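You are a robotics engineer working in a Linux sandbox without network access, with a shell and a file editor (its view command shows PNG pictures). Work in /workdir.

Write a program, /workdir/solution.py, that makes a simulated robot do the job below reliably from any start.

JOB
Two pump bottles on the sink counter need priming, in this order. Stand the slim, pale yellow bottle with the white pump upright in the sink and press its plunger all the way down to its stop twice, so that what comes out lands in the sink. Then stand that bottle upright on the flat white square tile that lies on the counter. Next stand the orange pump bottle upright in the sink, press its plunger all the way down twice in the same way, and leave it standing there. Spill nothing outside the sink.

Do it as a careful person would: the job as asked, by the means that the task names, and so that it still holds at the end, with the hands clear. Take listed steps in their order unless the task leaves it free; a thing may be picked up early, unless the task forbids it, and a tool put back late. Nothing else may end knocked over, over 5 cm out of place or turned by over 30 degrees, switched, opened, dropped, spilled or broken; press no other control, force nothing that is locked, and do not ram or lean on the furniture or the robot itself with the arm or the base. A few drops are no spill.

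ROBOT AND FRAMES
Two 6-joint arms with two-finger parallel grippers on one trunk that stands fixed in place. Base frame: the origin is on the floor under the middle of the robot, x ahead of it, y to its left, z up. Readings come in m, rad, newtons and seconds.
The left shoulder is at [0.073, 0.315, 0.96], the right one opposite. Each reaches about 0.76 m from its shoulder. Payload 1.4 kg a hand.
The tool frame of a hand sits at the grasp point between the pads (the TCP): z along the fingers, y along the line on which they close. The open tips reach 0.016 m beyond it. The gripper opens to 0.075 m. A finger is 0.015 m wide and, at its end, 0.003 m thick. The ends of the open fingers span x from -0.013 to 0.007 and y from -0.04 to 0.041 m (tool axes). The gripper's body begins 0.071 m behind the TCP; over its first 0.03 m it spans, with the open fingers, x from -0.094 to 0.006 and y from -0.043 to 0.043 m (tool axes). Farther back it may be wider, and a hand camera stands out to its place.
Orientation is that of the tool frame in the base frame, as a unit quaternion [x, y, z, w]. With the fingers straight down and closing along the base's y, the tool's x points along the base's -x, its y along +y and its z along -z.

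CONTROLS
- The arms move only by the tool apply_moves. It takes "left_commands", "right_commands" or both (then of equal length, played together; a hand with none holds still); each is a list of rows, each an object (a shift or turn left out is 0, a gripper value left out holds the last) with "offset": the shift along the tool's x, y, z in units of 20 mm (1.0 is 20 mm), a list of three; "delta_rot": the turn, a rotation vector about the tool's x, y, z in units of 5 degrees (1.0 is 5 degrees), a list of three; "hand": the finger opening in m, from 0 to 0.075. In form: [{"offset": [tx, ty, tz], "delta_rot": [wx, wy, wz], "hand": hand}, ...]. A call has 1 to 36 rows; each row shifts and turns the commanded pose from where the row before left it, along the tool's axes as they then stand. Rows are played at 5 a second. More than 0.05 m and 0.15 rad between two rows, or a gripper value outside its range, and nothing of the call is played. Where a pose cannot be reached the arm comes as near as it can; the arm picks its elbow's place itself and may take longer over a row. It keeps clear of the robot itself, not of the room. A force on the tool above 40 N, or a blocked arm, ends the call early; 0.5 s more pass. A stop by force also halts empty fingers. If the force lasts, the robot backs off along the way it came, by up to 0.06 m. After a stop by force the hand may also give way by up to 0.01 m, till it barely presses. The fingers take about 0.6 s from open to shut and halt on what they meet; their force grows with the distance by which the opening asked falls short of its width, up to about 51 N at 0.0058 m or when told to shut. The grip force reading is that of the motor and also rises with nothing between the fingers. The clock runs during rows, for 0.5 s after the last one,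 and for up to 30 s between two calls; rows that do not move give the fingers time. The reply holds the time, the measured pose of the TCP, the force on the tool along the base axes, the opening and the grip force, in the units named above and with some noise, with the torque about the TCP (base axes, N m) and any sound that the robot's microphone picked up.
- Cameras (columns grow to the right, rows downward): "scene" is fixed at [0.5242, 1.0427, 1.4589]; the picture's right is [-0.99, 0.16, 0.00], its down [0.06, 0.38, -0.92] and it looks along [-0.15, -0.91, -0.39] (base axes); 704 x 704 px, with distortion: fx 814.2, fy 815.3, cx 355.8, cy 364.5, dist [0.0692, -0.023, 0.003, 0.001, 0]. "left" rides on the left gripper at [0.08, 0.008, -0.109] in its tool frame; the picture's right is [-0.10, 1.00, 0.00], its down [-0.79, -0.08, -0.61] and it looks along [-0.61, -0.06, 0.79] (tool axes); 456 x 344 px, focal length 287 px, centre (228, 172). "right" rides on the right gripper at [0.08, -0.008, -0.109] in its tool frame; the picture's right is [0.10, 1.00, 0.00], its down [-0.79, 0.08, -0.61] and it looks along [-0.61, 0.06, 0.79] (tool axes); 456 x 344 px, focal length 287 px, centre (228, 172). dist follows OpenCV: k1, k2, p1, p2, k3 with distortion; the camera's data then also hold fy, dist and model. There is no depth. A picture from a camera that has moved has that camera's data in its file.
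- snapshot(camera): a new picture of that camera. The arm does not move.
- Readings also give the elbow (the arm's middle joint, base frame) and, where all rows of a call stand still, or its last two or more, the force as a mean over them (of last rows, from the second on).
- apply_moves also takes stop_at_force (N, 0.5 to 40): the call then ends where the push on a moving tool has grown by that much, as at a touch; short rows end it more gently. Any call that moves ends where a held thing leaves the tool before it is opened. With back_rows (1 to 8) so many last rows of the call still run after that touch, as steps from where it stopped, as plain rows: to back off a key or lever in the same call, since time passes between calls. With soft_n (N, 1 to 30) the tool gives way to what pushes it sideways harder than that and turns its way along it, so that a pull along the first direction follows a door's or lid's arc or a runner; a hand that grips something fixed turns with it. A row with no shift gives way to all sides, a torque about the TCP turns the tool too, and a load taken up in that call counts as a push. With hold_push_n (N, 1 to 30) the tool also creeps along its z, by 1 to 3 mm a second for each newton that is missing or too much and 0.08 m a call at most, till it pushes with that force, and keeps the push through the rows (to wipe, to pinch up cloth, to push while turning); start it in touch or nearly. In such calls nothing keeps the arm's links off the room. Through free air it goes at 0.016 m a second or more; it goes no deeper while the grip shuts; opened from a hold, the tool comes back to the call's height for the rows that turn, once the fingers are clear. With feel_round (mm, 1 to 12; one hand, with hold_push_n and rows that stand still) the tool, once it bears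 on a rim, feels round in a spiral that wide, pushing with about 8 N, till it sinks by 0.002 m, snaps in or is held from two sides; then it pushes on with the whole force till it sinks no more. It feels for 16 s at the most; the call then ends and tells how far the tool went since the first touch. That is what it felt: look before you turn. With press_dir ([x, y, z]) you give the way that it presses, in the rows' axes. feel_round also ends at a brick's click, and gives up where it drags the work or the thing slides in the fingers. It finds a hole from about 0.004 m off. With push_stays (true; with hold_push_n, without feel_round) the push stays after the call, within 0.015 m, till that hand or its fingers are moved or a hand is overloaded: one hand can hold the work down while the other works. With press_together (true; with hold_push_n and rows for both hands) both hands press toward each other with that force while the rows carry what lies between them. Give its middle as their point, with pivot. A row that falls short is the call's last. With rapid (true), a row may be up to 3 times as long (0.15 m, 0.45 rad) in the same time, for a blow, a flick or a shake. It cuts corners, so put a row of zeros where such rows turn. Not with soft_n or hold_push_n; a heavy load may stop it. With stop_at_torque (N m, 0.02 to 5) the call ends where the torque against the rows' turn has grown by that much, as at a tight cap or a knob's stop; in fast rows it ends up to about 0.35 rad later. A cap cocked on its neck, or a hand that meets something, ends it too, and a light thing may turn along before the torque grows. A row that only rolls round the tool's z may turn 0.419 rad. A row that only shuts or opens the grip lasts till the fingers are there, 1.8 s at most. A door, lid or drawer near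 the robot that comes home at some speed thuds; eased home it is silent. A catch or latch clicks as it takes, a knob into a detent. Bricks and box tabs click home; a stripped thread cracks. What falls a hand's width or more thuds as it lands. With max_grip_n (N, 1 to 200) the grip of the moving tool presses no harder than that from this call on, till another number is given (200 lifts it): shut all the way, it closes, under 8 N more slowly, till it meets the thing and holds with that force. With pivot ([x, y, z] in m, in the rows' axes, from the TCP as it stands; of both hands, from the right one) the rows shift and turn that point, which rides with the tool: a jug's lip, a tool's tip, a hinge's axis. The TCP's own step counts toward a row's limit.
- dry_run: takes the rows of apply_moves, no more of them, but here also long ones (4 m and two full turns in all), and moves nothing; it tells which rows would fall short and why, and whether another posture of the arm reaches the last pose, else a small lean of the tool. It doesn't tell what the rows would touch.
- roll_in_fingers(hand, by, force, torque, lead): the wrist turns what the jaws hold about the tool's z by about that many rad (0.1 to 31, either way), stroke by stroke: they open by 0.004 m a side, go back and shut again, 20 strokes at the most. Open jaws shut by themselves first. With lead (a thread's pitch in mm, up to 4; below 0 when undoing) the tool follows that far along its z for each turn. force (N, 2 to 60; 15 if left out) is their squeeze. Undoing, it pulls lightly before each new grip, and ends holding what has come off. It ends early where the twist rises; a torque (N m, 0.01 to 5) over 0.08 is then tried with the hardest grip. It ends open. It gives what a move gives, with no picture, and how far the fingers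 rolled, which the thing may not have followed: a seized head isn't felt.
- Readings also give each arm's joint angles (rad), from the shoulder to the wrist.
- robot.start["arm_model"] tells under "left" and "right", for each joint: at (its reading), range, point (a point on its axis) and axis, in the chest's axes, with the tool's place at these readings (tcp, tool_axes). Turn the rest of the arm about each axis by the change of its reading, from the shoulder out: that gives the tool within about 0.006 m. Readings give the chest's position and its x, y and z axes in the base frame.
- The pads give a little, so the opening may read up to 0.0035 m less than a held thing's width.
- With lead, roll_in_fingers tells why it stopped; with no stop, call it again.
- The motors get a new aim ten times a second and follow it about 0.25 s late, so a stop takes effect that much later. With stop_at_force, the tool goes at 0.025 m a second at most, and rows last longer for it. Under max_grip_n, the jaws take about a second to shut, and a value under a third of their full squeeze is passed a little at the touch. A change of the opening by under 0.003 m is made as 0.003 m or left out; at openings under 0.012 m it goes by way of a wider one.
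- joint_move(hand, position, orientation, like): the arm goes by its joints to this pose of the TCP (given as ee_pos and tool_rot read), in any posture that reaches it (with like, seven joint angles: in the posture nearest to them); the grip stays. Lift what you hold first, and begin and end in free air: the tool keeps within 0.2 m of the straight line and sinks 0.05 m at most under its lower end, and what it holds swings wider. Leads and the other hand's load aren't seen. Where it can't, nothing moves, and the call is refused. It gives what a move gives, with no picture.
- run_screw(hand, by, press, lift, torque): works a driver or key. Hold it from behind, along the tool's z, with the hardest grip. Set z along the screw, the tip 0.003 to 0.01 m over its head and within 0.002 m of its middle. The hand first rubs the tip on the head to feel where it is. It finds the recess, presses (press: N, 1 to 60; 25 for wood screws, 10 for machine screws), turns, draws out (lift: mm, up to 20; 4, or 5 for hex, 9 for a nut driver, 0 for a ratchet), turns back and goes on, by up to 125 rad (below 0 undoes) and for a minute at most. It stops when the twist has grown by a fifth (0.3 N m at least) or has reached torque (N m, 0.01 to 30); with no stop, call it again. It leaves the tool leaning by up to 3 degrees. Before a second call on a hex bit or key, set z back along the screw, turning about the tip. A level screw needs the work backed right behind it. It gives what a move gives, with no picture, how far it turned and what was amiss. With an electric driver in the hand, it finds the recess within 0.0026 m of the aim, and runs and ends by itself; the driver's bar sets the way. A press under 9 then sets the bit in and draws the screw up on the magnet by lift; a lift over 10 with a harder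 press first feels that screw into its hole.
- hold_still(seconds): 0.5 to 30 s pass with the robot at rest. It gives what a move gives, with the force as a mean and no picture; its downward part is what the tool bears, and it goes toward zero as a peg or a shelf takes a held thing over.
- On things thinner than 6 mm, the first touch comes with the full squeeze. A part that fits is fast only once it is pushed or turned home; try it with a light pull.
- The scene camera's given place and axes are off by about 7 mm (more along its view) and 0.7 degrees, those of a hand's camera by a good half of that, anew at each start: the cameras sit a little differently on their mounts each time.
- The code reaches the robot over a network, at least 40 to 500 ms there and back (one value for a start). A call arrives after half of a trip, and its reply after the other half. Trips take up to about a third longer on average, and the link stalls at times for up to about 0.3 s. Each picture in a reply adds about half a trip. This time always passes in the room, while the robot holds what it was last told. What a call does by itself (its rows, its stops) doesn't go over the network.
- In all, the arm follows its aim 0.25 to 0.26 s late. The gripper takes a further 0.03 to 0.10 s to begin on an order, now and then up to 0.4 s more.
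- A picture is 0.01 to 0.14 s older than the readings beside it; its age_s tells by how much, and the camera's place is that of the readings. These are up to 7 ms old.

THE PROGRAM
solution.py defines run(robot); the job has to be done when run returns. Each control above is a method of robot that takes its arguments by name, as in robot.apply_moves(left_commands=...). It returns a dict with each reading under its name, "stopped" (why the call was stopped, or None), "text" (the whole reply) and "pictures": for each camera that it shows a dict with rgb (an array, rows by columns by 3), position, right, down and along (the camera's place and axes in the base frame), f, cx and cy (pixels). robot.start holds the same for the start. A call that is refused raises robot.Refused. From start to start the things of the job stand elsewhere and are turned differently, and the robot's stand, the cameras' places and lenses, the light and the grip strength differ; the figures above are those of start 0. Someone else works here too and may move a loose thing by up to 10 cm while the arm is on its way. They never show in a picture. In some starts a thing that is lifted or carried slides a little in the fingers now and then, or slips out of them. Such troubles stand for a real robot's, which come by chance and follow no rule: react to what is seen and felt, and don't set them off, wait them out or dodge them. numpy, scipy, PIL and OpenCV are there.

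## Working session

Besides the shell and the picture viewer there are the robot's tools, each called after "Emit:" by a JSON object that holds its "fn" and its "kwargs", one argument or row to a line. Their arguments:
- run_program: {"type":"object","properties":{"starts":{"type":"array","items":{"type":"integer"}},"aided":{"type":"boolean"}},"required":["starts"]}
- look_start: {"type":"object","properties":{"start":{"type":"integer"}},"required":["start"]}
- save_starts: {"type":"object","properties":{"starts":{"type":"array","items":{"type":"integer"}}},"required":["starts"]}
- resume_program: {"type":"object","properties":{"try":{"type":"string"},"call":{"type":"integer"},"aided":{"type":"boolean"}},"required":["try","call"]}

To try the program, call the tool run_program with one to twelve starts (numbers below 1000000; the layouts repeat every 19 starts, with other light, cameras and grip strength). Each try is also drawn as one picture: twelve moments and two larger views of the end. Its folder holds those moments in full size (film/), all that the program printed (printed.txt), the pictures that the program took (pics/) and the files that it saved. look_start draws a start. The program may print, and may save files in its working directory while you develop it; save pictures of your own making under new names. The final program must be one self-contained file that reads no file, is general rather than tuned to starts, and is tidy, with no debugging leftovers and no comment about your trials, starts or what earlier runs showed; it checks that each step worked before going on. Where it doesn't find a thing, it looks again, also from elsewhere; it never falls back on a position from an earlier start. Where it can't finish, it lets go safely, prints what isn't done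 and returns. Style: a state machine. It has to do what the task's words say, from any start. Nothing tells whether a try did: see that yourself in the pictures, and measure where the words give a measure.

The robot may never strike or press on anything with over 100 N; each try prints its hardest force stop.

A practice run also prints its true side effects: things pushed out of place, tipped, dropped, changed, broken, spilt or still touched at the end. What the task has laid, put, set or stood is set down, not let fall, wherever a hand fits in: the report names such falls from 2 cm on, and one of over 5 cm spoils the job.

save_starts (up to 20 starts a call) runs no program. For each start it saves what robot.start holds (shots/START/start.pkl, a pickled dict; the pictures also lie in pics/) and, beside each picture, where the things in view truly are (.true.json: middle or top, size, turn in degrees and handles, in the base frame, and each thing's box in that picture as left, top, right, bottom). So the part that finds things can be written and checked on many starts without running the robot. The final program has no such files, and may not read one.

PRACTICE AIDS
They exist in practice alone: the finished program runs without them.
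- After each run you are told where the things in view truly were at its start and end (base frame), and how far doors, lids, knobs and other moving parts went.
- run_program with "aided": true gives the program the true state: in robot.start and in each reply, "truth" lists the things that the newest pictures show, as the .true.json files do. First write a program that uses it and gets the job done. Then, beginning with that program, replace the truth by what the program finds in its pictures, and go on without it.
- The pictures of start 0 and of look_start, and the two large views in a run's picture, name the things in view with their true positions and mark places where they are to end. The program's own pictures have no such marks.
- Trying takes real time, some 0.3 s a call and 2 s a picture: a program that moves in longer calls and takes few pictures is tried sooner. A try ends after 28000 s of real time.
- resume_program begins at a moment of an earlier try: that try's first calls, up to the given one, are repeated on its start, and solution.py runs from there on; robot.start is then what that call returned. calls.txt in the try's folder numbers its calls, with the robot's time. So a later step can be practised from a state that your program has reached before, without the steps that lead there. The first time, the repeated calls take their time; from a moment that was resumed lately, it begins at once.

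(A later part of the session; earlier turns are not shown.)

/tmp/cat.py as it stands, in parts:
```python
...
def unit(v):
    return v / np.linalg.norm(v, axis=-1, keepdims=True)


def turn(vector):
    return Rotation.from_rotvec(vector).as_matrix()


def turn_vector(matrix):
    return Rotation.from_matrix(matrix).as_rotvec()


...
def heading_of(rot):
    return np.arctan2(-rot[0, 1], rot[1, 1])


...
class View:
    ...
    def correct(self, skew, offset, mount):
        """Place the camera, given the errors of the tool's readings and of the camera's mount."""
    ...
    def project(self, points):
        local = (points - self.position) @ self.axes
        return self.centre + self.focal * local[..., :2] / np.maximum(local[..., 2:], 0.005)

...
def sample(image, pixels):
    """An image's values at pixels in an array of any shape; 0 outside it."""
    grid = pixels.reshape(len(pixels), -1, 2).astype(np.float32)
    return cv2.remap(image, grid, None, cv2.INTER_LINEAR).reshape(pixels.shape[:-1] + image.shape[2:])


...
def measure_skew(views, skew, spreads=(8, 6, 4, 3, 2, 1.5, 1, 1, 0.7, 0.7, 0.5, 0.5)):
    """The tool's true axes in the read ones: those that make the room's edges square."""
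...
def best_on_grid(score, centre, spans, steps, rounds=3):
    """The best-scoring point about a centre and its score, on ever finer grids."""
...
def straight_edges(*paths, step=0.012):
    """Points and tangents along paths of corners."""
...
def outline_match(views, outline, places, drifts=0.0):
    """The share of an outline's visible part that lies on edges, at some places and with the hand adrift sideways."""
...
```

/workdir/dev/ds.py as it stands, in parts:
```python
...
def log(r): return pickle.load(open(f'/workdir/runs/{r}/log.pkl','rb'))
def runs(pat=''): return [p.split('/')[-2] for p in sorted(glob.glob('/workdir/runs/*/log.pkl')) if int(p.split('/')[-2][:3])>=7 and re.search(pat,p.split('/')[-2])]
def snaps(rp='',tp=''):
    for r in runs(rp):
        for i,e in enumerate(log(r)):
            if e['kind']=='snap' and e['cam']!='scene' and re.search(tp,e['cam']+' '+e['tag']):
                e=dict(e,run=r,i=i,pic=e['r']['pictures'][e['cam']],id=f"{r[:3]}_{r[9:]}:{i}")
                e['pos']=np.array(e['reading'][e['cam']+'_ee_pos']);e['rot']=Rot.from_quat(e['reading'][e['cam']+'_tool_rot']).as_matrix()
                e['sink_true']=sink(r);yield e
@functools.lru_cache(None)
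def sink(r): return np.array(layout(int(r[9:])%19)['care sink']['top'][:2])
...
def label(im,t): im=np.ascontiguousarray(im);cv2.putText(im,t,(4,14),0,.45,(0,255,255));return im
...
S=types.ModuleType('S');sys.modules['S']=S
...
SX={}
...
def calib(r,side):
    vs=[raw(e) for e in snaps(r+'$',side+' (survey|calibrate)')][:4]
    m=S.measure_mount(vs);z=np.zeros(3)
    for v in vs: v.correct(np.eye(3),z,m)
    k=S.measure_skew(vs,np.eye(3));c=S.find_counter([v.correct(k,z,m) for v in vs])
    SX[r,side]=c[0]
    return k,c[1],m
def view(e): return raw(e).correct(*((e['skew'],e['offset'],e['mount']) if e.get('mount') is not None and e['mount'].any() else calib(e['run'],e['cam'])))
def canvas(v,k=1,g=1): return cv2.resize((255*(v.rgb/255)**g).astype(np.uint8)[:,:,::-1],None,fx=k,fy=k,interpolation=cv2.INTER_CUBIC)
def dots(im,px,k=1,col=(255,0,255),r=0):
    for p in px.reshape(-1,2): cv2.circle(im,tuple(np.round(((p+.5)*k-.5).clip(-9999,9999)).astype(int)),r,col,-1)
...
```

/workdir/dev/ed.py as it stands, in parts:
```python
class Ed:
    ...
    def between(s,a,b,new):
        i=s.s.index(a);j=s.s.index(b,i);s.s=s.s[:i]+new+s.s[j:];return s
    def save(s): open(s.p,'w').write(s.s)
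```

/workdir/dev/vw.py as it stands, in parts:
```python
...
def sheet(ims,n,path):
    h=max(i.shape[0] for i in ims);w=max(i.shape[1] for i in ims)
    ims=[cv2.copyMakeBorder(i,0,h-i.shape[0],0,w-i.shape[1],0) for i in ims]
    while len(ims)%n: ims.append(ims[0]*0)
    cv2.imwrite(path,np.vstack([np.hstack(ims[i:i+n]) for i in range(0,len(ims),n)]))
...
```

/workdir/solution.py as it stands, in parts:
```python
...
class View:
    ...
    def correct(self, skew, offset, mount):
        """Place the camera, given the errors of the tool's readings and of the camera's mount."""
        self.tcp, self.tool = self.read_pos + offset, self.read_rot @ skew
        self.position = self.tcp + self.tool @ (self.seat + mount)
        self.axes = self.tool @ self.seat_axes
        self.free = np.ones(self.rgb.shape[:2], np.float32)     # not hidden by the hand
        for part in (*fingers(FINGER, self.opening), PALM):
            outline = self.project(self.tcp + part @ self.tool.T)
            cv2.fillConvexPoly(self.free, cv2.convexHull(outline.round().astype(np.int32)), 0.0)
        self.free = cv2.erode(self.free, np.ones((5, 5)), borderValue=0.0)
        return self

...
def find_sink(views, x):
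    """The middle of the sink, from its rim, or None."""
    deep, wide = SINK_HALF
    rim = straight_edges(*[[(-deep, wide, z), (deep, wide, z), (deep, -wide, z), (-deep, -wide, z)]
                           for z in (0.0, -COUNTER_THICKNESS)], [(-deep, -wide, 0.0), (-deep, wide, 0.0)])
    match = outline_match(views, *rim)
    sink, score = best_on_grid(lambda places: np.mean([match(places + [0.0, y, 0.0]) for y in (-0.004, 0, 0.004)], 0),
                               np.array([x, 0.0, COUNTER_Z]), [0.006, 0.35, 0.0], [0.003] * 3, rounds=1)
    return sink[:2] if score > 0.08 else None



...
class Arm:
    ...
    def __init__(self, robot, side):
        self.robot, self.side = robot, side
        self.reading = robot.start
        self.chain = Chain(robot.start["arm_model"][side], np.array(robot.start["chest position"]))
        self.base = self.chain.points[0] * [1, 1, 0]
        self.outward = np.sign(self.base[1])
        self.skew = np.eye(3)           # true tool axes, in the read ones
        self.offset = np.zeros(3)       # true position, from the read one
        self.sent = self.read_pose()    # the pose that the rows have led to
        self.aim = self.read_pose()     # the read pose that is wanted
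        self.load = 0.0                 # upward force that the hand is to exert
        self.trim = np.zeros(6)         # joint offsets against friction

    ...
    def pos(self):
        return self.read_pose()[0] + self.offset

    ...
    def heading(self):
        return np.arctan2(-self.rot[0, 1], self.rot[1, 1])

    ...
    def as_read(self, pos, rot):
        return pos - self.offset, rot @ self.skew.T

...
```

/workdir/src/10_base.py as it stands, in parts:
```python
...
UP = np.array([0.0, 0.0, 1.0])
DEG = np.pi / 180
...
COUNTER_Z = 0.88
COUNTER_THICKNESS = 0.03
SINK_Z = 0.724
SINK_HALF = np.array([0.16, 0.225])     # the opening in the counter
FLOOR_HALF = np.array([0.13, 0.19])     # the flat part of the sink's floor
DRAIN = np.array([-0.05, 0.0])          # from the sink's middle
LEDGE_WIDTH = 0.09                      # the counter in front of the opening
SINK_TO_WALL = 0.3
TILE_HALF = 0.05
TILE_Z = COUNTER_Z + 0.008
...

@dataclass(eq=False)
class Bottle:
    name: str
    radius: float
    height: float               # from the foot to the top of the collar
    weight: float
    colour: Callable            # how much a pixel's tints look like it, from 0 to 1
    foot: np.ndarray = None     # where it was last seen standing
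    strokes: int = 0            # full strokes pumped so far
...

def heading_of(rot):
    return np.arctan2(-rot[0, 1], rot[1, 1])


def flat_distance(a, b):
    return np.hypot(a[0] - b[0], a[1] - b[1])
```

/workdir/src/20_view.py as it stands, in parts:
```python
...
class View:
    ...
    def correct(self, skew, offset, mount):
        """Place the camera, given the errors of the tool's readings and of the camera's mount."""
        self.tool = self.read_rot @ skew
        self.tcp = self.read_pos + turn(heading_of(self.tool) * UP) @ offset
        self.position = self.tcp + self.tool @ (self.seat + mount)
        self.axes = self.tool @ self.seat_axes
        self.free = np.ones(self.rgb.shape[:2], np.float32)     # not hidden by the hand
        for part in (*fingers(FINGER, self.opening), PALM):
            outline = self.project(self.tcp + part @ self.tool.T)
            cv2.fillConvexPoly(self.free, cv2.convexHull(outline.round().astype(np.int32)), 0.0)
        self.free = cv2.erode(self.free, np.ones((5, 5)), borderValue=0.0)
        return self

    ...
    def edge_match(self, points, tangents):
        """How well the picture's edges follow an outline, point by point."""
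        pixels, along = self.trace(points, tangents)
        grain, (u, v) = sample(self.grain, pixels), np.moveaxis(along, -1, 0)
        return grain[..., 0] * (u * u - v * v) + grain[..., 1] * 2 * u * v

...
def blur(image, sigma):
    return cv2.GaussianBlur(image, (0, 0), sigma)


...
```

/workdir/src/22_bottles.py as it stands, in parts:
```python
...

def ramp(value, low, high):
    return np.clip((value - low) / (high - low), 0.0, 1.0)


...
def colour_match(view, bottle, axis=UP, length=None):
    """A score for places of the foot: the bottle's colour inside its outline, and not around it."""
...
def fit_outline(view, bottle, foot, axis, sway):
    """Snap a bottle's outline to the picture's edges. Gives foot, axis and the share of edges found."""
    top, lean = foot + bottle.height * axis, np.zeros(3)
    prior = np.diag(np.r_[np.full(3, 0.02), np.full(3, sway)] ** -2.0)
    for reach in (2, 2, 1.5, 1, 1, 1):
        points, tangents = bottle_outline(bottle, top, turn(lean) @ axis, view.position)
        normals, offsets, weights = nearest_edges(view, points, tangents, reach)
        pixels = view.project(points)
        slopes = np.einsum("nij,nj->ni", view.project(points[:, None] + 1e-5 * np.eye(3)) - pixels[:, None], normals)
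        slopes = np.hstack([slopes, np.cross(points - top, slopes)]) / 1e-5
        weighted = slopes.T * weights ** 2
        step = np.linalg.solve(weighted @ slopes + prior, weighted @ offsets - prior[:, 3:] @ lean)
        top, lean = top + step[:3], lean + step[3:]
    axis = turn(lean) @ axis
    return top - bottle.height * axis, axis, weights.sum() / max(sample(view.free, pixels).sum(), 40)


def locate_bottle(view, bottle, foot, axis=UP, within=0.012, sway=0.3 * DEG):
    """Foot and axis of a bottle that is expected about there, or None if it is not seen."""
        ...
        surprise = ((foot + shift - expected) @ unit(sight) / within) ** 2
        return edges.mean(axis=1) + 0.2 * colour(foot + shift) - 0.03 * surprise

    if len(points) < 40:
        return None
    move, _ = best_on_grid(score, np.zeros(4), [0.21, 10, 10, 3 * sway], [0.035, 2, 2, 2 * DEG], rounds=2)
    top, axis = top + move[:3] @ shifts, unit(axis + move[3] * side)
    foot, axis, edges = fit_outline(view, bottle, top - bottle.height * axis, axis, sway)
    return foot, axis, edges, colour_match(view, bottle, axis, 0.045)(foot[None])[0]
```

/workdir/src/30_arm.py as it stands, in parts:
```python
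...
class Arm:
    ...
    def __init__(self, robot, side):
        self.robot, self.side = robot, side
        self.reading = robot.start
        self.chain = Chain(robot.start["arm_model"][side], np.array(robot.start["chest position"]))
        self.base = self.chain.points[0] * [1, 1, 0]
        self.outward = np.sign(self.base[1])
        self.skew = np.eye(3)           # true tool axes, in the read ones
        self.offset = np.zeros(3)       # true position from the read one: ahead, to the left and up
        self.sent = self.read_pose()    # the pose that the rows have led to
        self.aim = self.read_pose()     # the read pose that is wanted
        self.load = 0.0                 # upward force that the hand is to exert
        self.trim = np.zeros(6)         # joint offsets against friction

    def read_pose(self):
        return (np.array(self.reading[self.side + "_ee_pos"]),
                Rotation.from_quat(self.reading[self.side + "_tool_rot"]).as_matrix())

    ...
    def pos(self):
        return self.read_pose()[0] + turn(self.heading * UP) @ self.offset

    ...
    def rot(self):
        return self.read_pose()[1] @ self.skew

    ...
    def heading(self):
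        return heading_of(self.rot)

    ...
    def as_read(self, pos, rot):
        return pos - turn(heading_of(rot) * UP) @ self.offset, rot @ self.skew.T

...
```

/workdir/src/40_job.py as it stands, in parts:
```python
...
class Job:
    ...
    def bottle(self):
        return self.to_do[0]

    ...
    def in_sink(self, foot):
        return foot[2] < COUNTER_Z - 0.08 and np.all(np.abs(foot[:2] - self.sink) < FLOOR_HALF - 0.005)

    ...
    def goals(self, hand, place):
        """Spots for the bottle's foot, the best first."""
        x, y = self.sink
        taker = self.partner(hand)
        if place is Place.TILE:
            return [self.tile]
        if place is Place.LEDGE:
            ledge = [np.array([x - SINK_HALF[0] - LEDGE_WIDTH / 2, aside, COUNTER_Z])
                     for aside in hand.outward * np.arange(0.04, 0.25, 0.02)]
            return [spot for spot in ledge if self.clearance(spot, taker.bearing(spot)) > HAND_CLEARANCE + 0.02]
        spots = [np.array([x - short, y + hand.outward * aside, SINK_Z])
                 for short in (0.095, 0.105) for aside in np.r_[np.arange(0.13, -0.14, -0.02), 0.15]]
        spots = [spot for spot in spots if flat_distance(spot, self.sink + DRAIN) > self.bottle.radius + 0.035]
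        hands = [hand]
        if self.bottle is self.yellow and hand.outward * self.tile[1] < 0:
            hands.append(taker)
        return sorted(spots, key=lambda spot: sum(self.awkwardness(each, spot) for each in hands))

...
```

```bash
cd /workdir && python - <<'E'
import sys,time;sys.path.insert(0,'/workdir/dev');from ds import *
for r in runs('009'):
    for side in('left','right'):
        es=list(snaps(r+'$',side+' survey'));p=es[0]['pic']
        print(r[9:],side[0],{k:(np.round(v,3).tolist() if k!='model' else v) for k,v in p.items() if k not in('rgb','position','right','down','along')},*[(raw(e).seat*1000).round() for e in es[:2]],*[(S.turn_vector(raw(e).seat_axes.T@raw(es[0]).seat_axes)*57.3).round(1) for e in es[3:]])
E
```

```text
39 l {'f': 286.8, 'cx': 228.0, 'cy': 172.0, 'age_s': 0.089} [  80.    7. -108.] [  80.    7. -108.] [-0.   0.1  0. ]
39 r {'f': 286.8, 'cx': 228.0, 'cy': 172.0, 'age_s': 0.095} [  80.   -8. -109.] [  80.   -8. -109.] [ 0.1 -0.   0.1]
42 l {'f': 286.8, 'cx': 228.0, 'cy': 172.0, 'age_s': 0.033} [  80.    7. -108.] [  80.    8. -108.] [-0.   0.1  0. ]
42 r {'f': 286.8, 'cx': 228.0, 'cy': 172.0, 'age_s': 0.014} [  80.   -8. -109.] [  80.   -8. -109.] [-0.1 -0.   0. ]
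44 l {'f': 286.8, 'cx': 228.0, 'cy': 172.0, 'age_s': 0.045} [  80.    7. -108.] [  80.    8. -108.] [0. 0. 0.]
44 r {'f': 286.8, 'cx': 228.0, 'cy': 172.0, 'age_s': 0.018} [  80.   -8. -109.] [  80.   -8. -109.] [ 0.  -0.1 -0. ]
45 l {'f': 286.8, 'cx': 228.0, 'cy': 172.0, 'age_s': 0.016} [  81.    7. -108.] [  80.    7. -109.] [0. 0. 0.]
45 r {'f': 286.8, 'cx': 228.0, 'cy': 172.0, 'age_s': 0.026} [  80.   -8. -109.] [  80.   -8. -109.] [ 0.  -0.   0.1]
46 l {'f': 286.8, 'cx': 228.0, 'cy': 172.0, 'age_s': 0.095} [  81.    7. -109.] [  80.    7. -109.] [0.1 0.  0.1]
46 r {'f': 286.8, 'cx': 228.0, 'cy': 172.0, 'age_s': 0.107} [  80.   -8. -109.] [  80.   -8. -110.] [ 0.  -0.1  0. ]
47 l {'f': 286.8, 'cx': 228.0, 'cy': 172.0, 'age_s': 0.042} [  79.    7. -108.] [  80.    8. -108.] [0.1 0.2 0.1]
47 r {'f': 286.8, 'cx': 228.0, 'cy': 172.0, 'age_s': 0.02} [  80.   -8. -109.] [  80.   -8. -110.] [-0.  -0.1 -0.1]
48 l {'f': 286.8, 'cx': 228.0, 'cy': 172.0, 'age_s': 0.113} [  80.    9. -108.] [  80.    9. -108.] [ 0.  -0.  -0.1]
48 r {'f': 286.8, 'cx': 228.0, 'cy': 172.0, 'age_s': 0.11} [  80.   -8. -109.] [  80.   -7. -109.] [-0.1 -0.1  0.2]
50 l {'f': 286.8, 'cx': 228.0, 'cy': 172.0, 'age_s': 0.031} [  81.    7. -109.] [  81.    7. -109.] [ 0.1  0.1 -0.1]
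50 r {'f': 286.8, 'cx': 228.0, 'cy': 172.0, 'age_s': 0.036} [  80.   -8. -109.] [  80.   -8. -109.] [ 0.   0.1 -0.1]
51 l {'f': 286.8, 'cx': 228.0, 'cy': 172.0, 'age_s': 0.108} [  81.    7. -109.] [  81.    7. -108.] [-0.   0.2 -0.1]
51 r {'f': 286.8, 'cx': 228.0, 'cy': 172.0, 'age_s': 0.118} [  80.   -8. -110.] [  80.   -8. -110.] [-0. -0.  0.]
52 l {'f': 286.8, 'cx': 228.0, 'cy': 172.0, 'age_s': 0.053} [  79.    7. -107.] [  79.    7. -107.] [ 0.1 -0.  -0. ]
52 r {'f': 286.8, 'cx': 228.0, 'cy': 172.0, 'age_s': 0.022} [  80.   -8. -109.] [  80.   -8. -109.] [ 0.1  0.  -0. ]
53 l {'f': 286.8, 'cx': 228.0, 'cy': 172.0, 'age_s': 0.049} [  81.    8. -109.] [  81.    8. -109.] [0. 0. 0.]
53 r {'f': 286.8, 'cx': 228.0, 'cy': 172.0, 'age_s': 0.05} [  80.   -8. -110.] [  80.   -8. -109.] [-0.  -0.3  0.2]
55 l {'f': 286.8, 'cx': 228.0, 'cy': 172.0, 'age_s': 0.024} [  80.    7. -108.] [  80.    8. -108.] [-0.1  0.1  0.1]
55 r {'f': 286.8, 'cx': 228.0, 'cy': 172.0, 'age_s': 0.043} [  80.   -8. -109.] [  80.   -8. -110.] [ 0.2 -0.2  0. ]
```

```bash
cd /workdir && cat > dev/tf.py <<'E'
import sys,time;sys.path.insert(0,'/workdir/dev');from ds import *
from scipy.optimize import least_squares
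def ends(v):
    grey=255*(v.rgb.mean(axis=2)/255)**.6;e=cv2.createLineSegmentDetector().detect(grey.astype(np.uint8))[0].reshape(-1,2,2);L=np.linalg.norm(e[:,0]-e[:,1],axis=1)
    k=(S.sample(cv2.erode(v.free,np.ones((13,13))),e.mean(axis=1))>.5)&(L>18);return e[k].astype(float),L[k]
for r in runs('009'):
  o=r[9:]
  for side in('left','right'):
    vs=[view(e) for e in snaps(r+'$',side+' survey')];E=[ends(v) for v in vs];k0=calib(r,side)[0]
    def err(p):
        out=[]
        for v,(e,L) in zip(vs,E):
            fl=(e-v.centre)/(v.focal*(1+p[3]));fl=fl*(1+p[4]*(fl**2).sum(-1,keepdims=True));ry=np.concatenate([fl,np.ones_like(fl[...,:1])],-1)
            out.append(S.unit(np.cross(ry[:,0],ry[:,1]))@(v.read_rot@S.turn(p[:3])@k0@v.seat_axes).T)
        return np.vstack(out)
    W=np.concatenate([np.minimum(L,150)**.75 for e,L in E]);p=np.zeros(5)
    for s in(2,1.5,1,.7,.5,.5):
        e=err(p);i=np.arange(len(e)),np.abs(e).argmin(1);w=W/(1+(e[i]/np.radians(s))**2);p=least_squares(lambda p:err(p)[i]*w,p).x
    o+=f" | {(p[:3]*57.3).round(1)} f{p[3]*100:.1f}% k1 {p[4]:.3f}"
  print(o)
E
python dev/tf.py
```

```text
0.65 0.67 39 | [-0.  -0.1 -0. ] f-0.9% k1 0.003 | [-0.1 -0.4 -0. ] f-2.8% k1 -0.001
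0.64 0.64 42 | [-0.  -0.4 -0. ] f-2.0% k1 0.001 | [-0.1  0.  -0.1] f-2.4% k1 -0.003
0.66 0.64 44 | [-0.  -0.2 -0. ] f-1.2% k1 0.000 | [ 0. -0. -0.] f-1.3% k1 -0.006
0.65 0.65 45 | [-0. -0. -0.] f-0.2% k1 0.002 | [ 0.1  0.1 -0. ] f-0.6% k1 -0.009
0.61 0.6 46 | [ 0. -0. -0.] f-0.6% k1 -0.004 | [ 0.  0. -0.] f-0.6% k1 -0.002
0.65 0.51 47 | [ 0.  -0.1 -0. ] f-1.1% k1 -0.006 | [0. 0. 0.] f0.6% k1 0.000
0.63 0.69 48 | [ 0.  -0.1 -0. ] f-0.6% k1 -0.002 | [-0.   0.1 -0.1] f-1.2% k1 -0.005
0.67 0.65 50 | [0.1 0.1 0. ] f0.4% k1 -0.006 | [-0.  0. -0.] f0.1% k1 -0.003
0.64 0.68 51 | [-0.  -0.1 -0. ] f-0.9% k1 -0.009 | [0. 0. 0.] f-0.0% k1 -0.005
0.69 0.67 52 | [0. 0. 0.] f0.3% k1 -0.000 | [0. 0. 0.] f0.4% k1 0.002
0.7 0.6 53 | [-0.  -0.4 -0. ] f-1.7% k1 -0.001 | [ 0.1 -0.1  0. ] f-1.5% k1 -0.003
0.67 0.57 55 | [0. 0. 0.] f-0.7% k1 -0.005 | [-0.   0.1 -0. ] f1.2% k1 0.001
```

```bash
cd /workdir && cat > dev/to2.py <<'E'
import sys,time;sys.path.insert(0,'/workdir/dev');from ds import *
ims=[]
for r,side in [('009_start53','right'),('009_start55','right'),('009_start47','right'),('009_start46','right')]:
    es=list(snaps(r+'$',side+' survey'))[:4];k,off,m=calib(r,side);K=np.r_[sink(r),.88];d,w=S.SINK_HALF
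    t=list(snaps(r+'$','survey'))[-1]['truth']['white swatch tile'];a=np.radians(t['yaw'])+np.pi/4+np.arange(5)*np.pi/2
    tile=np.array(t['centre'])+np.c_[.0707*np.cos(a),.0707*np.sin(a),a*0+.002]-K
    o=S.straight_edges(*[[(x,y,z) for y in(-.7,.7)] for x,z in((-.25,0),(-.25,-.03),(.3,0))],*[[(-d,w,z),(d,w,z),(d,-w,z),(-d,-w,z)] for z in(0,-.03)],[(-d,-w,0),(-d,w,0)],tile,tile,tile,step=.025);print()
    for e in es:
        v=raw(e).correct(k,np.zeros(3),m);kv=S.measure_skew([v],k,(2,1.5,1,1,.7,.5,.5));v.correct(kv,np.zeros(3),m);Rz=S.turn(S.heading_of(v.tool)*S.UP)
        b,s=S.best_on_grid(lambda g:S.outline_match([v],o,K-g@Rz.T),np.zeros(3),[.045,.03,.03],[.003]*3)
        print(e['id'],(S.turn_vector(kv)*57.3).round(1),(b*1000).round(),round(s,2),e['pos'],e['reading'][side+'_joint angles'])
        im=canvas(v);dots(im,v.project(o[0]+K-Rz@b));ims.append(label(im[::-1,::-1],e['id']))
sheet(ims,4,'v/a.png')
E
python dev/to2.py
```

```text
0.6 
009_53:12 [-1.2  5.2 -3.3] [ -1.  10. -11.] 0.36 [ 0.226  -0.4152  1.1005] [-0.606, -0.45, 0.0, 1.707, 1.36, 1.571, -0.002]
009_53:14 [-0.4  4.8 -3.1] [  5.  12. -17.] 0.39 [ 0.2536 -0.3421  1.1   ] [-0.216, -0.463, 0.0, 1.714, 1.367, 1.571, 0.003]
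009_53:16 [ 0.1  4.9 -3.4] [ 10.   1. -19.] 0.41 [ 0.2551 -0.2632  1.0994] [0.182, -0.459, 0.0, 1.716, 1.365, 1.566, 0.0]
009_53:18 [ 0.6  5.2 -3.5] [  7. -14. -18.] 0.44 [ 0.2268 -0.1884  1.1001] [0.586, -0.454, 0.0, 1.71, 1.361, 1.569, 0.009]
0.57 
009_55:12 [ 0.8  5.8 -3.4] [  0.  17. -19.] 0.37 [ 0.2249 -0.4135  1.1004] [-0.607, -0.461, 0.0, 1.716, 1.358, 1.564, -0.007]
009_55:14 [ 1.3  5.8 -3.1] [  3.   6. -15.] 0.39 [ 0.2533 -0.342   1.0977] [-0.209, -0.457, 0.0, 1.717, 1.368, 1.58, 0.01]
009_55:16 [ 1.3  6.  -3. ] [  3.  -5. -15.] 0.36 [ 0.2544 -0.2642  1.0991] [0.188, -0.457, 0.0, 1.712, 1.372, 1.581, 0.005]
009_55:18 [ 1.   6.2 -2.8] [  5. -15. -16.] 0.46 [ 0.2259 -0.1891  1.1003] [0.593, -0.456, 0.0, 1.709, 1.367, 1.58, 0.012]
0.51 
009_47:12 [-0.4 -6.9  0.9] [13. -7.  4.] 0.39 [ 0.2214 -0.4139  1.0993] [-0.611, -0.456, 0.0, 1.712, 1.372, 1.574, 0.003]
009_47:14 [-0.6 -6.9  0.8] [ 8. -7.  6.] 0.34 [ 0.2564 -0.3428  1.1009] [-0.222, -0.456, 0.0, 1.709, 1.36, 1.557, -0.014]
009_47:16 [-0.9 -6.6  1. ] [ 4.  4. 10.] 0.39 [ 0.2552 -0.2602  1.0994] [0.194, -0.461, 0.0, 1.717, 1.361, 1.562, 0.0]
009_47:18 [-0.8 -6.5  1.1] [10. 13.  8.] 0.46 [ 0.2239 -0.1897  1.0986] [0.585, -0.464, 0.0, 1.719, 1.367, 1.56, -0.005]
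0.6 
009_46:12 [-1.4  2.6  1.1] [  9.  12. -15.] 0.37 [ 0.224  -0.4139  1.0985] [-0.606, -0.459, 0.0, 1.719, 1.36, 1.571, -0.005]
009_46:14 [-0.7  2.4  1.3] [  7.   7. -11.] 0.36 [ 0.2552 -0.3435  1.0982] [-0.218, -0.456, 0.0, 1.717, 1.361, 1.571, -0.002]
009_46:16 [-0.3  2.2  1.1] [ 5. -3. -9.] 0.35 [ 0.2565 -0.262   1.0991] [0.19, -0.456, 0.0, 1.714, 1.361, 1.571, 0.007]
009_46:18 [-0.   2.3  0.9] [  7.  -8. -12.] 0.47 [ 0.2272 -0.1895  1.1006] [0.579, -0.456, 0.0, 1.709, 1.363, 1.564, -0.005]
```

```bash
cd /workdir && cat > src/24_counter.py <<'E'
# ------------------------------------------------------------ sink and tile

def find_counter(views):
    """The x of the sink's middle and the counter's z, from where the pale counter ends. Or None."""
    front, under = -SINK_HALF[0] - LEDGE_WIDTH, -COUNTER_THICKNESS
    pairs = np.array([pair for y in np.linspace(-0.3, 0.3, 25) for gap in (0.002, 0.006)
                      for pair in ([(front, y, under + gap), (front, y, under - gap)],
                                   [(SINK_TO_WALL - 3 * gap, y, 0.0), (SINK_TO_WALL, y, gap)])])

    def score(places):
        found = seen = 0.0
        for view in views:
            pixels = view.project(pairs + places[:, None, None])
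            light, free = sample(view.shades, pixels)[..., 0] + 12, sample(view.free, pixels).min(axis=2)
            found = found + (free * (light[..., 0] - light[..., 1]) / light.sum(axis=2)).mean(axis=1)
            seen = seen + free.mean(axis=1)
        return found / (seen + 0.1)

    guess = np.array([0.7, views[0].position[1], COUNTER_Z])
    (x, _, z), contrast = best_on_grid(score, guess, [0.18, 0.0, 0.03], [0.004] * 3, rounds=2)
    print(round(contrast,2),end=' ')
    return (x, z) if contrast > 0.2 else None


def find_sink(views, x):
    """The middle of the sink, from its rim, or None."""
    deep, wide = SINK_HALF
    ends = [(along * deep, side * wide, z, 1, 0, 0) for side in (-1, 1)
            for z in (0.0, -COUNTER_THICKNESS) for along in np.linspace(-1, 1, 24)]
    sides = [(side * deep, along * wide, z, 0, 1, 0)
             for side, z in ((-1, 0.0), (1, 0.0), (1, -COUNTER_THICKNESS)) for along in np.linspace(-1, 1, 24)]
    points, tangents = np.hsplit(np.array(ends + sides), 2)
    places = np.dstack(np.meshgrid(x + np.arange(-0.012, 0.013, 0.004), np.arange(-0.36, 0.36, 0.003), COUNTER_Z))
    scores = np.mean([view.edge_match(points + places[:, :, None], tangents).mean(axis=2).max(axis=1)
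                      for view in views], axis=0)
    scores = blur(scores, 3.0).ravel()
    b=np.argmax(scores);print(scores.max().round(3),np.delete(scores,range(b-10,b+11)).max().round(3),np.median(scores).round(3),end=' ')
    return np.array([x, places[np.argmax(scores), 0, 1]]) if scores.max() > 0.04 else None


def tile_in_view(view, sink, near):
    """The score and middle of the likeliest plain square that is whiter than the counter on all sides."""
    step = 0.003
    corner = np.array([sink[0] - SINK_HALF[0] - LEDGE_WIDTH, -0.8, TILE_Z - 0.003])
    ground = corner + step * np.dstack(np.meshgrid(np.arange(130), np.arange(533), 0))
    pixels = view.project(ground)
    slopes = np.dstack(np.gradient(blur(sample(np.log(view.rgb[..., 2] + 12), pixels), 1.0))[::-1])
    slopes /= np.linalg.norm(slopes, axis=-1, keepdims=True) + 0.008
    slopes[cv2.erode(sample(view.free, pixels), np.ones((5, 5))) < 0.5] = 0.0
    slopes[np.all(np.abs(ground[..., :2] - sink) < SINK_HALF, axis=-1)] = 0.0

    def score(poses):
        angles = poses[:, 2:] + np.arange(4) * np.pi / 2
        outward = np.stack([np.cos(angles), np.sin(angles)], axis=-1)[:, :, None]
        square = TILE_HALF * (outward + outward[..., ::-1] * [-1, 1] * np.linspace(-0.85, 0.85, 7)[:, None])
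        border, inside = (sample(slopes, (poses[:, None, None, :2] + size * square - corner[:2]) / step)
                          for size in (1.0, 0.6))
        sides = np.sort(-(border * outward).sum(axis=-1).mean(axis=2))
        return sides @ [0.25, 0.35, 0.25, 0.15] - np.linalg.norm(inside, axis=-1).mean(axis=(1, 2)) / 2

    centre, spans = ([corner[0] + 0.19, view.position[1]], [0.16, 0.45]) if near is None else (near[:2], [0.12, 0.12])
    pose, best = best_on_grid(score, np.r_[centre, 0.0], [*spans, 45 * DEG], [0.005, 0.005, 9 * DEG])
    return best, np.r_[pose[:2], TILE_Z]


def find_tile(views, sink, near=None):
    """The middle of the tile's top, or None."""
    score, tile = max((tile_in_view(view, sink, near) for view in views), key=lambda found: found[0])
    return tile if score > 0.45 else None


E
python - <<'E'
import sys;sys.path.insert(0,'/workdir/dev');from ed import Ed
Ed('src/20_view.py').sub("        self.tool = self.read_rot @ skew\n        self.tcp = self.read_pos + turn(heading_of(self.tool) * UP) @ offset\n","        self.tcp, self.tool = self.read_pos + offset, self.read_rot @ skew\n").save()
Ed('src/10_base.py').sub("def heading_of(rot):\n    return np.arctan2(-rot[0, 1], rot[1, 1])\n\n\n","").save()
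Ed('src/30_arm.py').sub("return heading_of(self.rot)","return np.arctan2(-self.rot[0, 1], self.rot[1, 1])").sub("self.read_pose()[0] + turn(self.heading * UP) @ self.offset","self.read_pose()[0] + self.offset").sub("return pos - turn(heading_of(rot) * UP) @ self.offset,","return pos - self.offset,").sub("# true position from the read one: ahead, to the left and up","# true position, from the read one").save()
Ed('dev/ds.py').sub("return k,c[1],m","return k,(.88-c[1])*S.UP,m").save()
E
cat > dev/tt.py <<'E'
import sys,time;sys.path.insert(0,'/workdir/dev');from ds import *
for r in runs(sys.argv[1]):
    es=list(snaps(r+'$','survey|calibrate'));vs=[view(e) for e in es];t0=time.time();n=len(vs)//2
    k=S.find_sink(vs,(SX[r,'left']+SX[r,'right'])/2);t1=time.time()
    T=np.array(es[-1]['truth']['white swatch tile']['centre'][:2]);R=[S.tile_in_view(v,k,None) for v in vs];t2=time.time()
    print(f"{r[9:]} off{calib(r,'left')[1][2]*1000:.0f},{calib(r,'right')[1][2]*1000:.0f} dx{(SX[r,'left']-SX[r,'right'])*1000:.0f} sink{((k-sink(r))*1000).round()} {t1-t0:.1f}s {t2-t1:.1f}s",*[f'{s:.2f}({(t[0]-T[0])*1000:.0f},{(t[1]-T[1])*1000:.0f})' for s,t in R if S.flat_distance(t,T)<.035],'false %.2f'%max(s for s,t in R if S.flat_distance(t,T)>.035))
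E
python dev/tt.py ''
```

```text
0.34 0.32 0.208 0.169 0.078 2 off1,3 dx5 sink[-8. -4.] 0.2s 1.8s 0.76(-5,2) 0.75(-6,7) false 0.29
0.38 0.27 0.216 0.169 0.073 22 off-12,0 dx3 sink[-6. -8.] 0.2s 1.9s 0.75(-3,2) 0.75(-3,3) false 0.32
0.35 0.35 0.175 0.114 0.046 19 off1,-1 dx1 sink[-5. -2.] 0.2s 1.9s 0.66(1,6) 0.66(3,2) 0.69(2,-4) false 0.25
0.37 0.27 0.216 0.172 0.074 22 off-13,0 dx3 sink[-6. -8.] 0.2s 1.9s 0.71(-4,2) 0.75(-3,5) false 0.32
0.33 0.35 0.189 0.124 0.073 24 off0,-4 dx4 sink[-8. -2.] 0.2s 1.9s 0.75(-7,3) 0.73(-3,1) false 0.30
0.31 0.31 0.18 0.115 0.07 30 off-4,-7 dx5 sink[-6. -5.] 0.2s 1.9s 0.21(-8,-2) 0.58(-3,-0) 0.60(-3,-2) false 0.32
0.34 0.3 0.145 0.084 0.059 39 off-1,4 dx-3 sink[-5.  0.] 0.3s 2.6s 0.73(1,-3) 0.78(2,-2) 0.78(4,-3) false 0.34
0.36 0.34 0.175 0.155 0.064 42 off7,-4 dx5 sink[-4.  4.] 0.3s 2.6s 0.72(-1,-3) 0.75(-1,1) 0.42(-4,3) false 0.34
0.4 0.32 0.139 0.086 0.052 44 off-5,-3 dx3 sink[-5. -8.] 0.3s 2.6s 0.48(-3,-3) 0.73(-0,-1) 0.73(-2,1) false 0.33
0.35 0.35 0.175 0.131 0.064 45 off0,-1 dx-1 sink[-6.  6.] 0.3s 2.6s 0.73(-1,-0) 0.76(0,2) 0.55(1,5) false 0.36
0.32 0.34 0.129 0.089 0.045 46 off4,-7 dx0 sink[-5.  7.] 0.3s 2.7s 0.72(-0,-9) 0.70(3,1) 0.75(1,6) false 0.26
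0.35 0.32 0.154 0.107 0.061 47 off4,5 dx4 sink[ -3. -11.] 0.3s 2.6s 0.74(-1,16) 0.74(-6,10) 0.55(-1,-1) false 0.29
0.36 0.36 0.143 0.107 0.053 48 off-4,-1 dx1 sink[-5. -2.] 0.3s 2.7s 0.31(1,3) 0.62(0,2) 0.54(-2,3) 0.19(-6,-0) false 0.32
0.34 0.35 0.171 0.125 0.069 50 off-5,1 dx3 sink[ -7. -10.] 0.3s 2.7s 0.72(-3,7) 0.74(-5,5) 0.76(-7,1) false 0.34
0.32 0.34 0.178 0.144 0.068 51 off-5,-4 dx3 sink[-7. -4.] 0.3s 2.7s 0.70(-6,-3) 0.72(-4,-1) 0.73(-3,3) false 0.36
0.34 0.31 0.155 0.107 0.04 52 off-9,-8 dx3 sink[-8. -5.] 0.3s 2.7s 0.74(-1,-6) 0.71(-1,1) 0.71(-3,5) 0.31(-8,11) false 0.29
0.39 0.31 0.106 0.088 0.052 53 off9,-9 dx7 sink[-2. 17.] 0.3s 2.6s 0.61(-2,-16) 0.76(1,-3) 0.70(3,7) 0.48(-3,18) false 0.26
0.36 0.31 0.103 0.068 0.043 55 off-3,-24 dx5 sink[-8. -2.] 0.3s 2.7s 0.65(-13,-16) 0.64(-8,-0) 0.79(-7,11) false 0.31
```

```bash
cd /workdir && python - <<'E'
import sys;sys.path.insert(0,'/workdir/dev');from ed import Ed
Ed('src/24_counter.py').sub("    print(round(contrast,2),end=' ')\n","").between("    b=np.argmax(scores)","    return np.array([x, pl","").save()
from ds import *
ims=[]
for e in list(snaps('008_start(22|24)','left survey'))[::3]+list(snaps('008_start(22|24|30)','left.*withdraw'))[:2]:
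    v=view(e);T=np.r_[e['sink_true'],.724]
    g=T-.001*np.dstack([*np.mgrid[-220:200,-260:260],np.zeros((420,520))])
    im=np.clip((S.sample(v.rgb,v.project(g))-130)*2.2,0,255).astype(np.uint8)[:,:,::-1].copy()
    for hx,hy in((130,190),(150,210)): dots(im,np.array([(260+a*hy,220+b*hx) for a in(-1,-.5,0,.5,1) for b in(-1,-.5,0,1) if 1 in(abs(a),abs(b))]),1,(255,0,255),2)
    ims.append(label(im,e['id']))
sheet(ims,4,'v/a.png')
E
```

```text
(no output)
```

View /workdir/v/a.png

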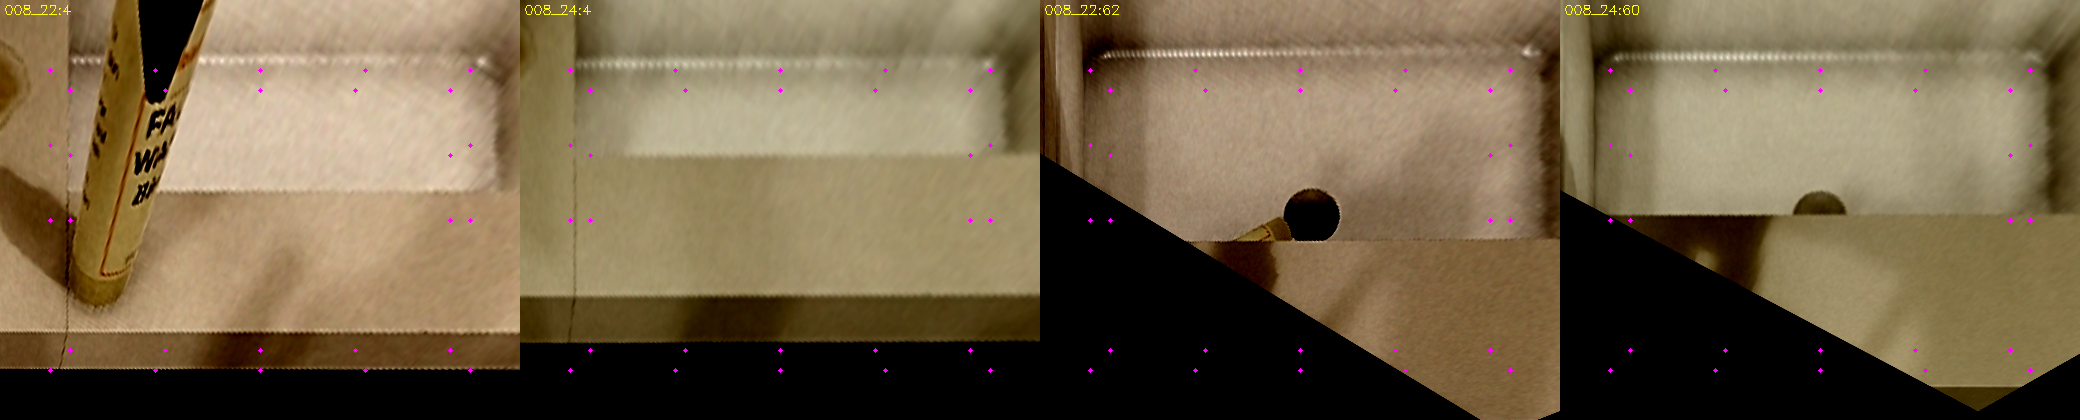

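```bash
cd /workdir && python - <<'E'
import sys;sys.path.insert(0,'/workdir/dev');from ed import Ed
Ed('src/10_base.py').between("SINK_HALF =","TILE_HALF",'''SINK_HALF = np.array([0.162, 0.225])    # the opening in the counter
LEDGE_WIDTH = 0.093                     # the counter in front of the opening
SINK_TO_WALL = 0.295
''').save()
Ed('src/40_job.py').sub("        spots = [spot for spot in spots if flat_distance(spot, self.sink + DRAIN) > self.bottle.radius + 0.035]\n","").sub("FLOOR_HALF - 0.005","SINK_HALF - 0.04").save()
e=Ed('src/22_bottles.py')
e.sub('''def ramp(''','''@dataclass
class Sighting:
    foot: np.ndarray
    axis: np.ndarray
    merit: float


def ramp(''')
e.sub("    return top - bottle.height * axis, axis, weights.sum() / max(sample(view.free, pixels).sum(), 40)","    return top - bottle.height * axis, axis, weights[sample(view.free, pixels) > 0.5]")
e.sub("Gives foot, axis and the share of edges found.","Gives foot, axis and how well each point fits.")
e.between("    return foot, axis, edges, colour_match","\n\n\n",'''    hue = colour_match(view, bottle, axis, 0.045)(foot[None])[0]
    s = Sighting(foot, axis, edges.sum() * hue)
    s.q = edges.sum(), edges.mean(), hue
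    return s


def find_bottle(views, bottle, sink):
    """The best sighting of a bottle that stands anywhere on the counter or in the sink, or None."""
    front = sink[0] - SINK_HALF[0] - LEDGE_WIDTH
    spots = np.dstack(np.meshgrid(front + np.arange(0.0, 0.42, 0.014), np.arange(-0.75, 0.75, 0.007), COUNTER_Z))
    inside = np.all(np.abs(spots[..., :2] - sink) < SINK_HALF - 0.015, axis=-1)
    floors = (spots[~inside], None), (spots[inside] + (SINK_Z - COUNTER_Z) * UP, 0.045)
    sightings = []
    for view in views:
        for feet, length in floors:
            scores = colour_match(view, bottle, UP, length)(feet)
            for _ in range(2):
                foot = feet[np.argmax(scores)]
                seen = locate_bottle(view, bottle, foot, within=0.018) if scores.max() > 0.3 else None
                if seen: seen.q += (scores.max(), seen.foot[2] - foot[2], views.index(view))
                if seen and abs(seen.foot[2] - foot[2]) < 0.02:
                    sightings.append(seen)
                scores[np.linalg.norm(feet - foot, axis=1) < 0.06] = 0.0
    return sightings
    return max(sightings, key=lambda seen: seen.merit, default=None)''')
e.save()
E
cat > dev/tg.py <<'E'
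import sys,time;sys.path.insert(0,'/workdir/dev');from ds import *
for r in runs(sys.argv[1]):
    es=list(snaps(r+'$','survey|calibrate'));vs=[view(e) for e in es]
    for y in(True,False):
        b=S.Bottle('b',*((.0185,.173,1.7,S.pale_yellow) if y else (.026,.178,3.3,S.orange)));foot,ax=bottle(es[-1],y);t0=time.time()
        R=sorted(S.find_bottle(vs,b,sink(r)),key=lambda s:-s.merit);g=lambda s:'v%d %.0f e%.2f h%.2f c%.2f'%(s.q[5],*s.q[:4])
        ok=[s for s in R if np.linalg.norm(s.foot-foot)<.04];bad=[s for s in R if np.linalg.norm(s.foot-foot)>=.04]
        print(r[9:],'YO'[not y],f'{time.time()-t0:.1f}s n{len(ok)}',*[g(s)+str(((s.foot-foot)*1000).round()) for s in ok[:1]],'| BAD',*[g(s)+str(((s.foot-foot)*1000).round()) for s in bad[:1]])
E
python dev/tg.py ''
```

```text
2 Y 1.2s n3 v1 160 e0.73 h0.92 c0.66[ 1.  2. -1.] | BAD v3 36 e0.25 h0.44 c0.42[  11. -379.   -3.]
2 O 0.8s n5 v3 186 e0.82 h0.91 c0.69[ 5. -7. -7.] | BAD v4 90 e0.40 h0.93 c0.33[  57.   -4. -166.]
22 Y 0.9s n4 v1 169 e0.77 h0.95 c0.74[ 3.  3. -4.] | BAD v1 111 e0.51 h0.29 c0.35[ 319. -131. -140.]
22 O 0.6s n4 v4 178 e0.79 h0.90 c0.67[ 6. -1. -7.] | BAD v5 64 e0.36 h0.67 c0.53[-61. -12.  -6.]
19 Y 0.4s n1 v2 86 e0.72 h-0.00 c0.34[ 5.  2. -3.] | BAD
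19 O 0.7s n4 v1 194 e0.86 h0.96 c0.79[ 3.  2. -1.] | BAD v3 74 e0.33 h0.45 c0.44[  37.   31. -141.]
22 Y 1.0s n4 v1 167 e0.76 h0.94 c0.77[ 4.  3. -4.] | BAD v2 114 e0.52 h0.27 c0.38[ 351. -117. -147.]
22 O 0.6s n4 v4 181 e0.80 h0.90 c0.66[ 6. -2. -8.] | BAD
24 Y 1.4s n4 v4 175 e0.79 h0.70 c0.71[ 0. -6. -5.] | BAD v2 39 e0.27 h0.77 c0.43[-171.   21.   -8.]
24 O 0.9s n5 v5 194 e0.86 h0.92 c0.79[ 1. -2. -6.] | BAD v4 93 e0.41 h0.46 c0.35[  38.   12. -145.]
30 Y 0.8s n2 v2 162 e0.74 h0.74 c0.73[-4.  6. -2.] | BAD v2 35 e0.22 h0.49 c0.43[ -80. -133.    1.]
30 O 0.9s n7 v3 182 e0.81 h0.92 c0.73[ 4.  1. -9.] | BAD v3 66 e0.29 h0.11 c0.31[ 363.  266. -158.]
39 Y 0.9s n4 v2 166 e0.75 h0.96 c0.63[ 1. -1. -4.] | BAD v4 70 e0.32 h0.32 c0.33[  13. -794.    4.]
39 O 0.9s n5 v6 162 e0.84 h0.86 c0.80[-0. -3.  3.] | BAD v3 78 e0.78 h0.61 c0.41[ 31. -45. -15.]
42 Y 0.8s n3 v2 169 e0.77 h0.93 c0.59[2. 3. 3.] | BAD v1 105 e0.48 h0.48 c0.51[ 142.  -40. -146.]
42 O 0.7s n3 v6 186 e0.82 h0.89 c0.74[-0.  2. -2.] | BAD v5 61 e0.61 h-0.15 c0.42[132.  37. -16.]
44 Y 0.7s n3 v1 166 e0.75 h0.96 c0.79[-2.  4.  4.] | BAD v2 38 e0.28 h0.80 c0.46[-87. -28. -12.]
44 O 1.1s n6 v5 149 e0.78 h0.90 c0.68[ 4. -1. -7.] | BAD v3 80 e0.82 h0.87 c0.56[ 21. -39.  -3.]
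45 Y 1.0s n4 v2 123 e0.71 h0.96 c0.74[ 2.  0. -6.] | BAD v2 72 e0.33 h0.42 c0.39[ -36. -105.    0.]
45 O 0.8s n5 v6 183 e0.81 h0.89 c0.65[ 4.  3. -4.] | BAD v3 71 e0.72 h-0.14 c0.51[ 64. -97. -10.]
46 Y 0.9s n3 v3 165 e0.75 h0.99 c0.68[ 7.  6. -3.] | BAD v1 110 e0.50 h0.42 c0.32[ 190.  -51. -171.]
46 O 1.0s n6 v6 198 e0.88 h0.93 c0.68[-0.  4. -1.] | BAD v3 82 e0.56 h0.88 c0.35[-53.  71.  18.]
47 Y 1.4s n6 v2 166 e0.76 h0.88 c0.55[ 4. -1.  4.] | BAD v7 109 e0.66 h0.76 c0.32[-45. -76.   6.]
47 O 0.8s n5 v6 195 e0.86 h0.92 c0.78[ 5. -6. -7.] | BAD v7 66 e0.39 h0.43 c0.34[  60.   11. -156.]
48 Y 1.4s n3 v0 144 e0.66 h0.96 c0.72[-5. 11. -1.] | BAD v3 48 e0.41 h0.77 c0.59[-55.  -7. -10.]
48 O 1.1s n7 v6 196 e0.87 h0.92 c0.79[ 0.  1. -2.] | BAD v6 84 e0.37 h0.46 c0.46[  85.   34. -158.]
50 Y 1.2s n4 v0 115 e0.63 h0.97 c0.76[-2. 10.  0.] | BAD v2 70 e0.32 h0.35 c0.32[ 105. -206.   -6.]
50 O 1.3s n9 v6 189 e0.84 h0.91 c0.68[ 5.  0. -8.] | BAD v5 86 e0.38 h0.21 c0.38[ 125.   45. -169.]
51 Y 1.4s n6 v6 173 e0.78 h0.81 c0.70[-0. -6. -3.] | BAD v2 69 e0.66 h0.67 c0.31[ 51.  -4. -13.]
51 O 0.8s n5 v6 192 e0.85 h0.90 c0.67[ 4.  0. -5.] | BAD
52 Y 1.2s n4 v0 169 e0.77 h0.88 c0.73[ 2.  9. -3.] | BAD v3 65 e0.47 h0.92 c0.41[-58. -14.  15.]
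52 O 1.0s n6 v2 192 e0.85 h0.97 c0.80[ 3. -6. -3.] | BAD v7 86 e0.38 h0.47 c0.41[  46.   30. -140.]
53 Y 0.9s n2 v0 153 e0.70 h0.94 c0.66[-3.  6. 13.] | BAD v2 83 e0.38 h0.17 c0.32[ 102. -245.    0.]
53 O 1.2s n6 v2 192 e0.85 h0.96 c0.73[-1. -2. 11.] | BAD v2 73 e0.32 h0.47 c0.42[  41.  -61. -150.]
55 Y 1.7s n6 v2 141 e0.81 h0.94 c0.77[ 1.  0. -2.] | BAD v2 85 e0.39 h0.71 c0.41[  27.  -16. -139.]
55 O 0.8s n4 v6 184 e0.81 h0.92 c0.75[  3.   5. -10.] | BAD v6 83 e0.37 h0.36 c0.37[  64.   32. -163.]
```

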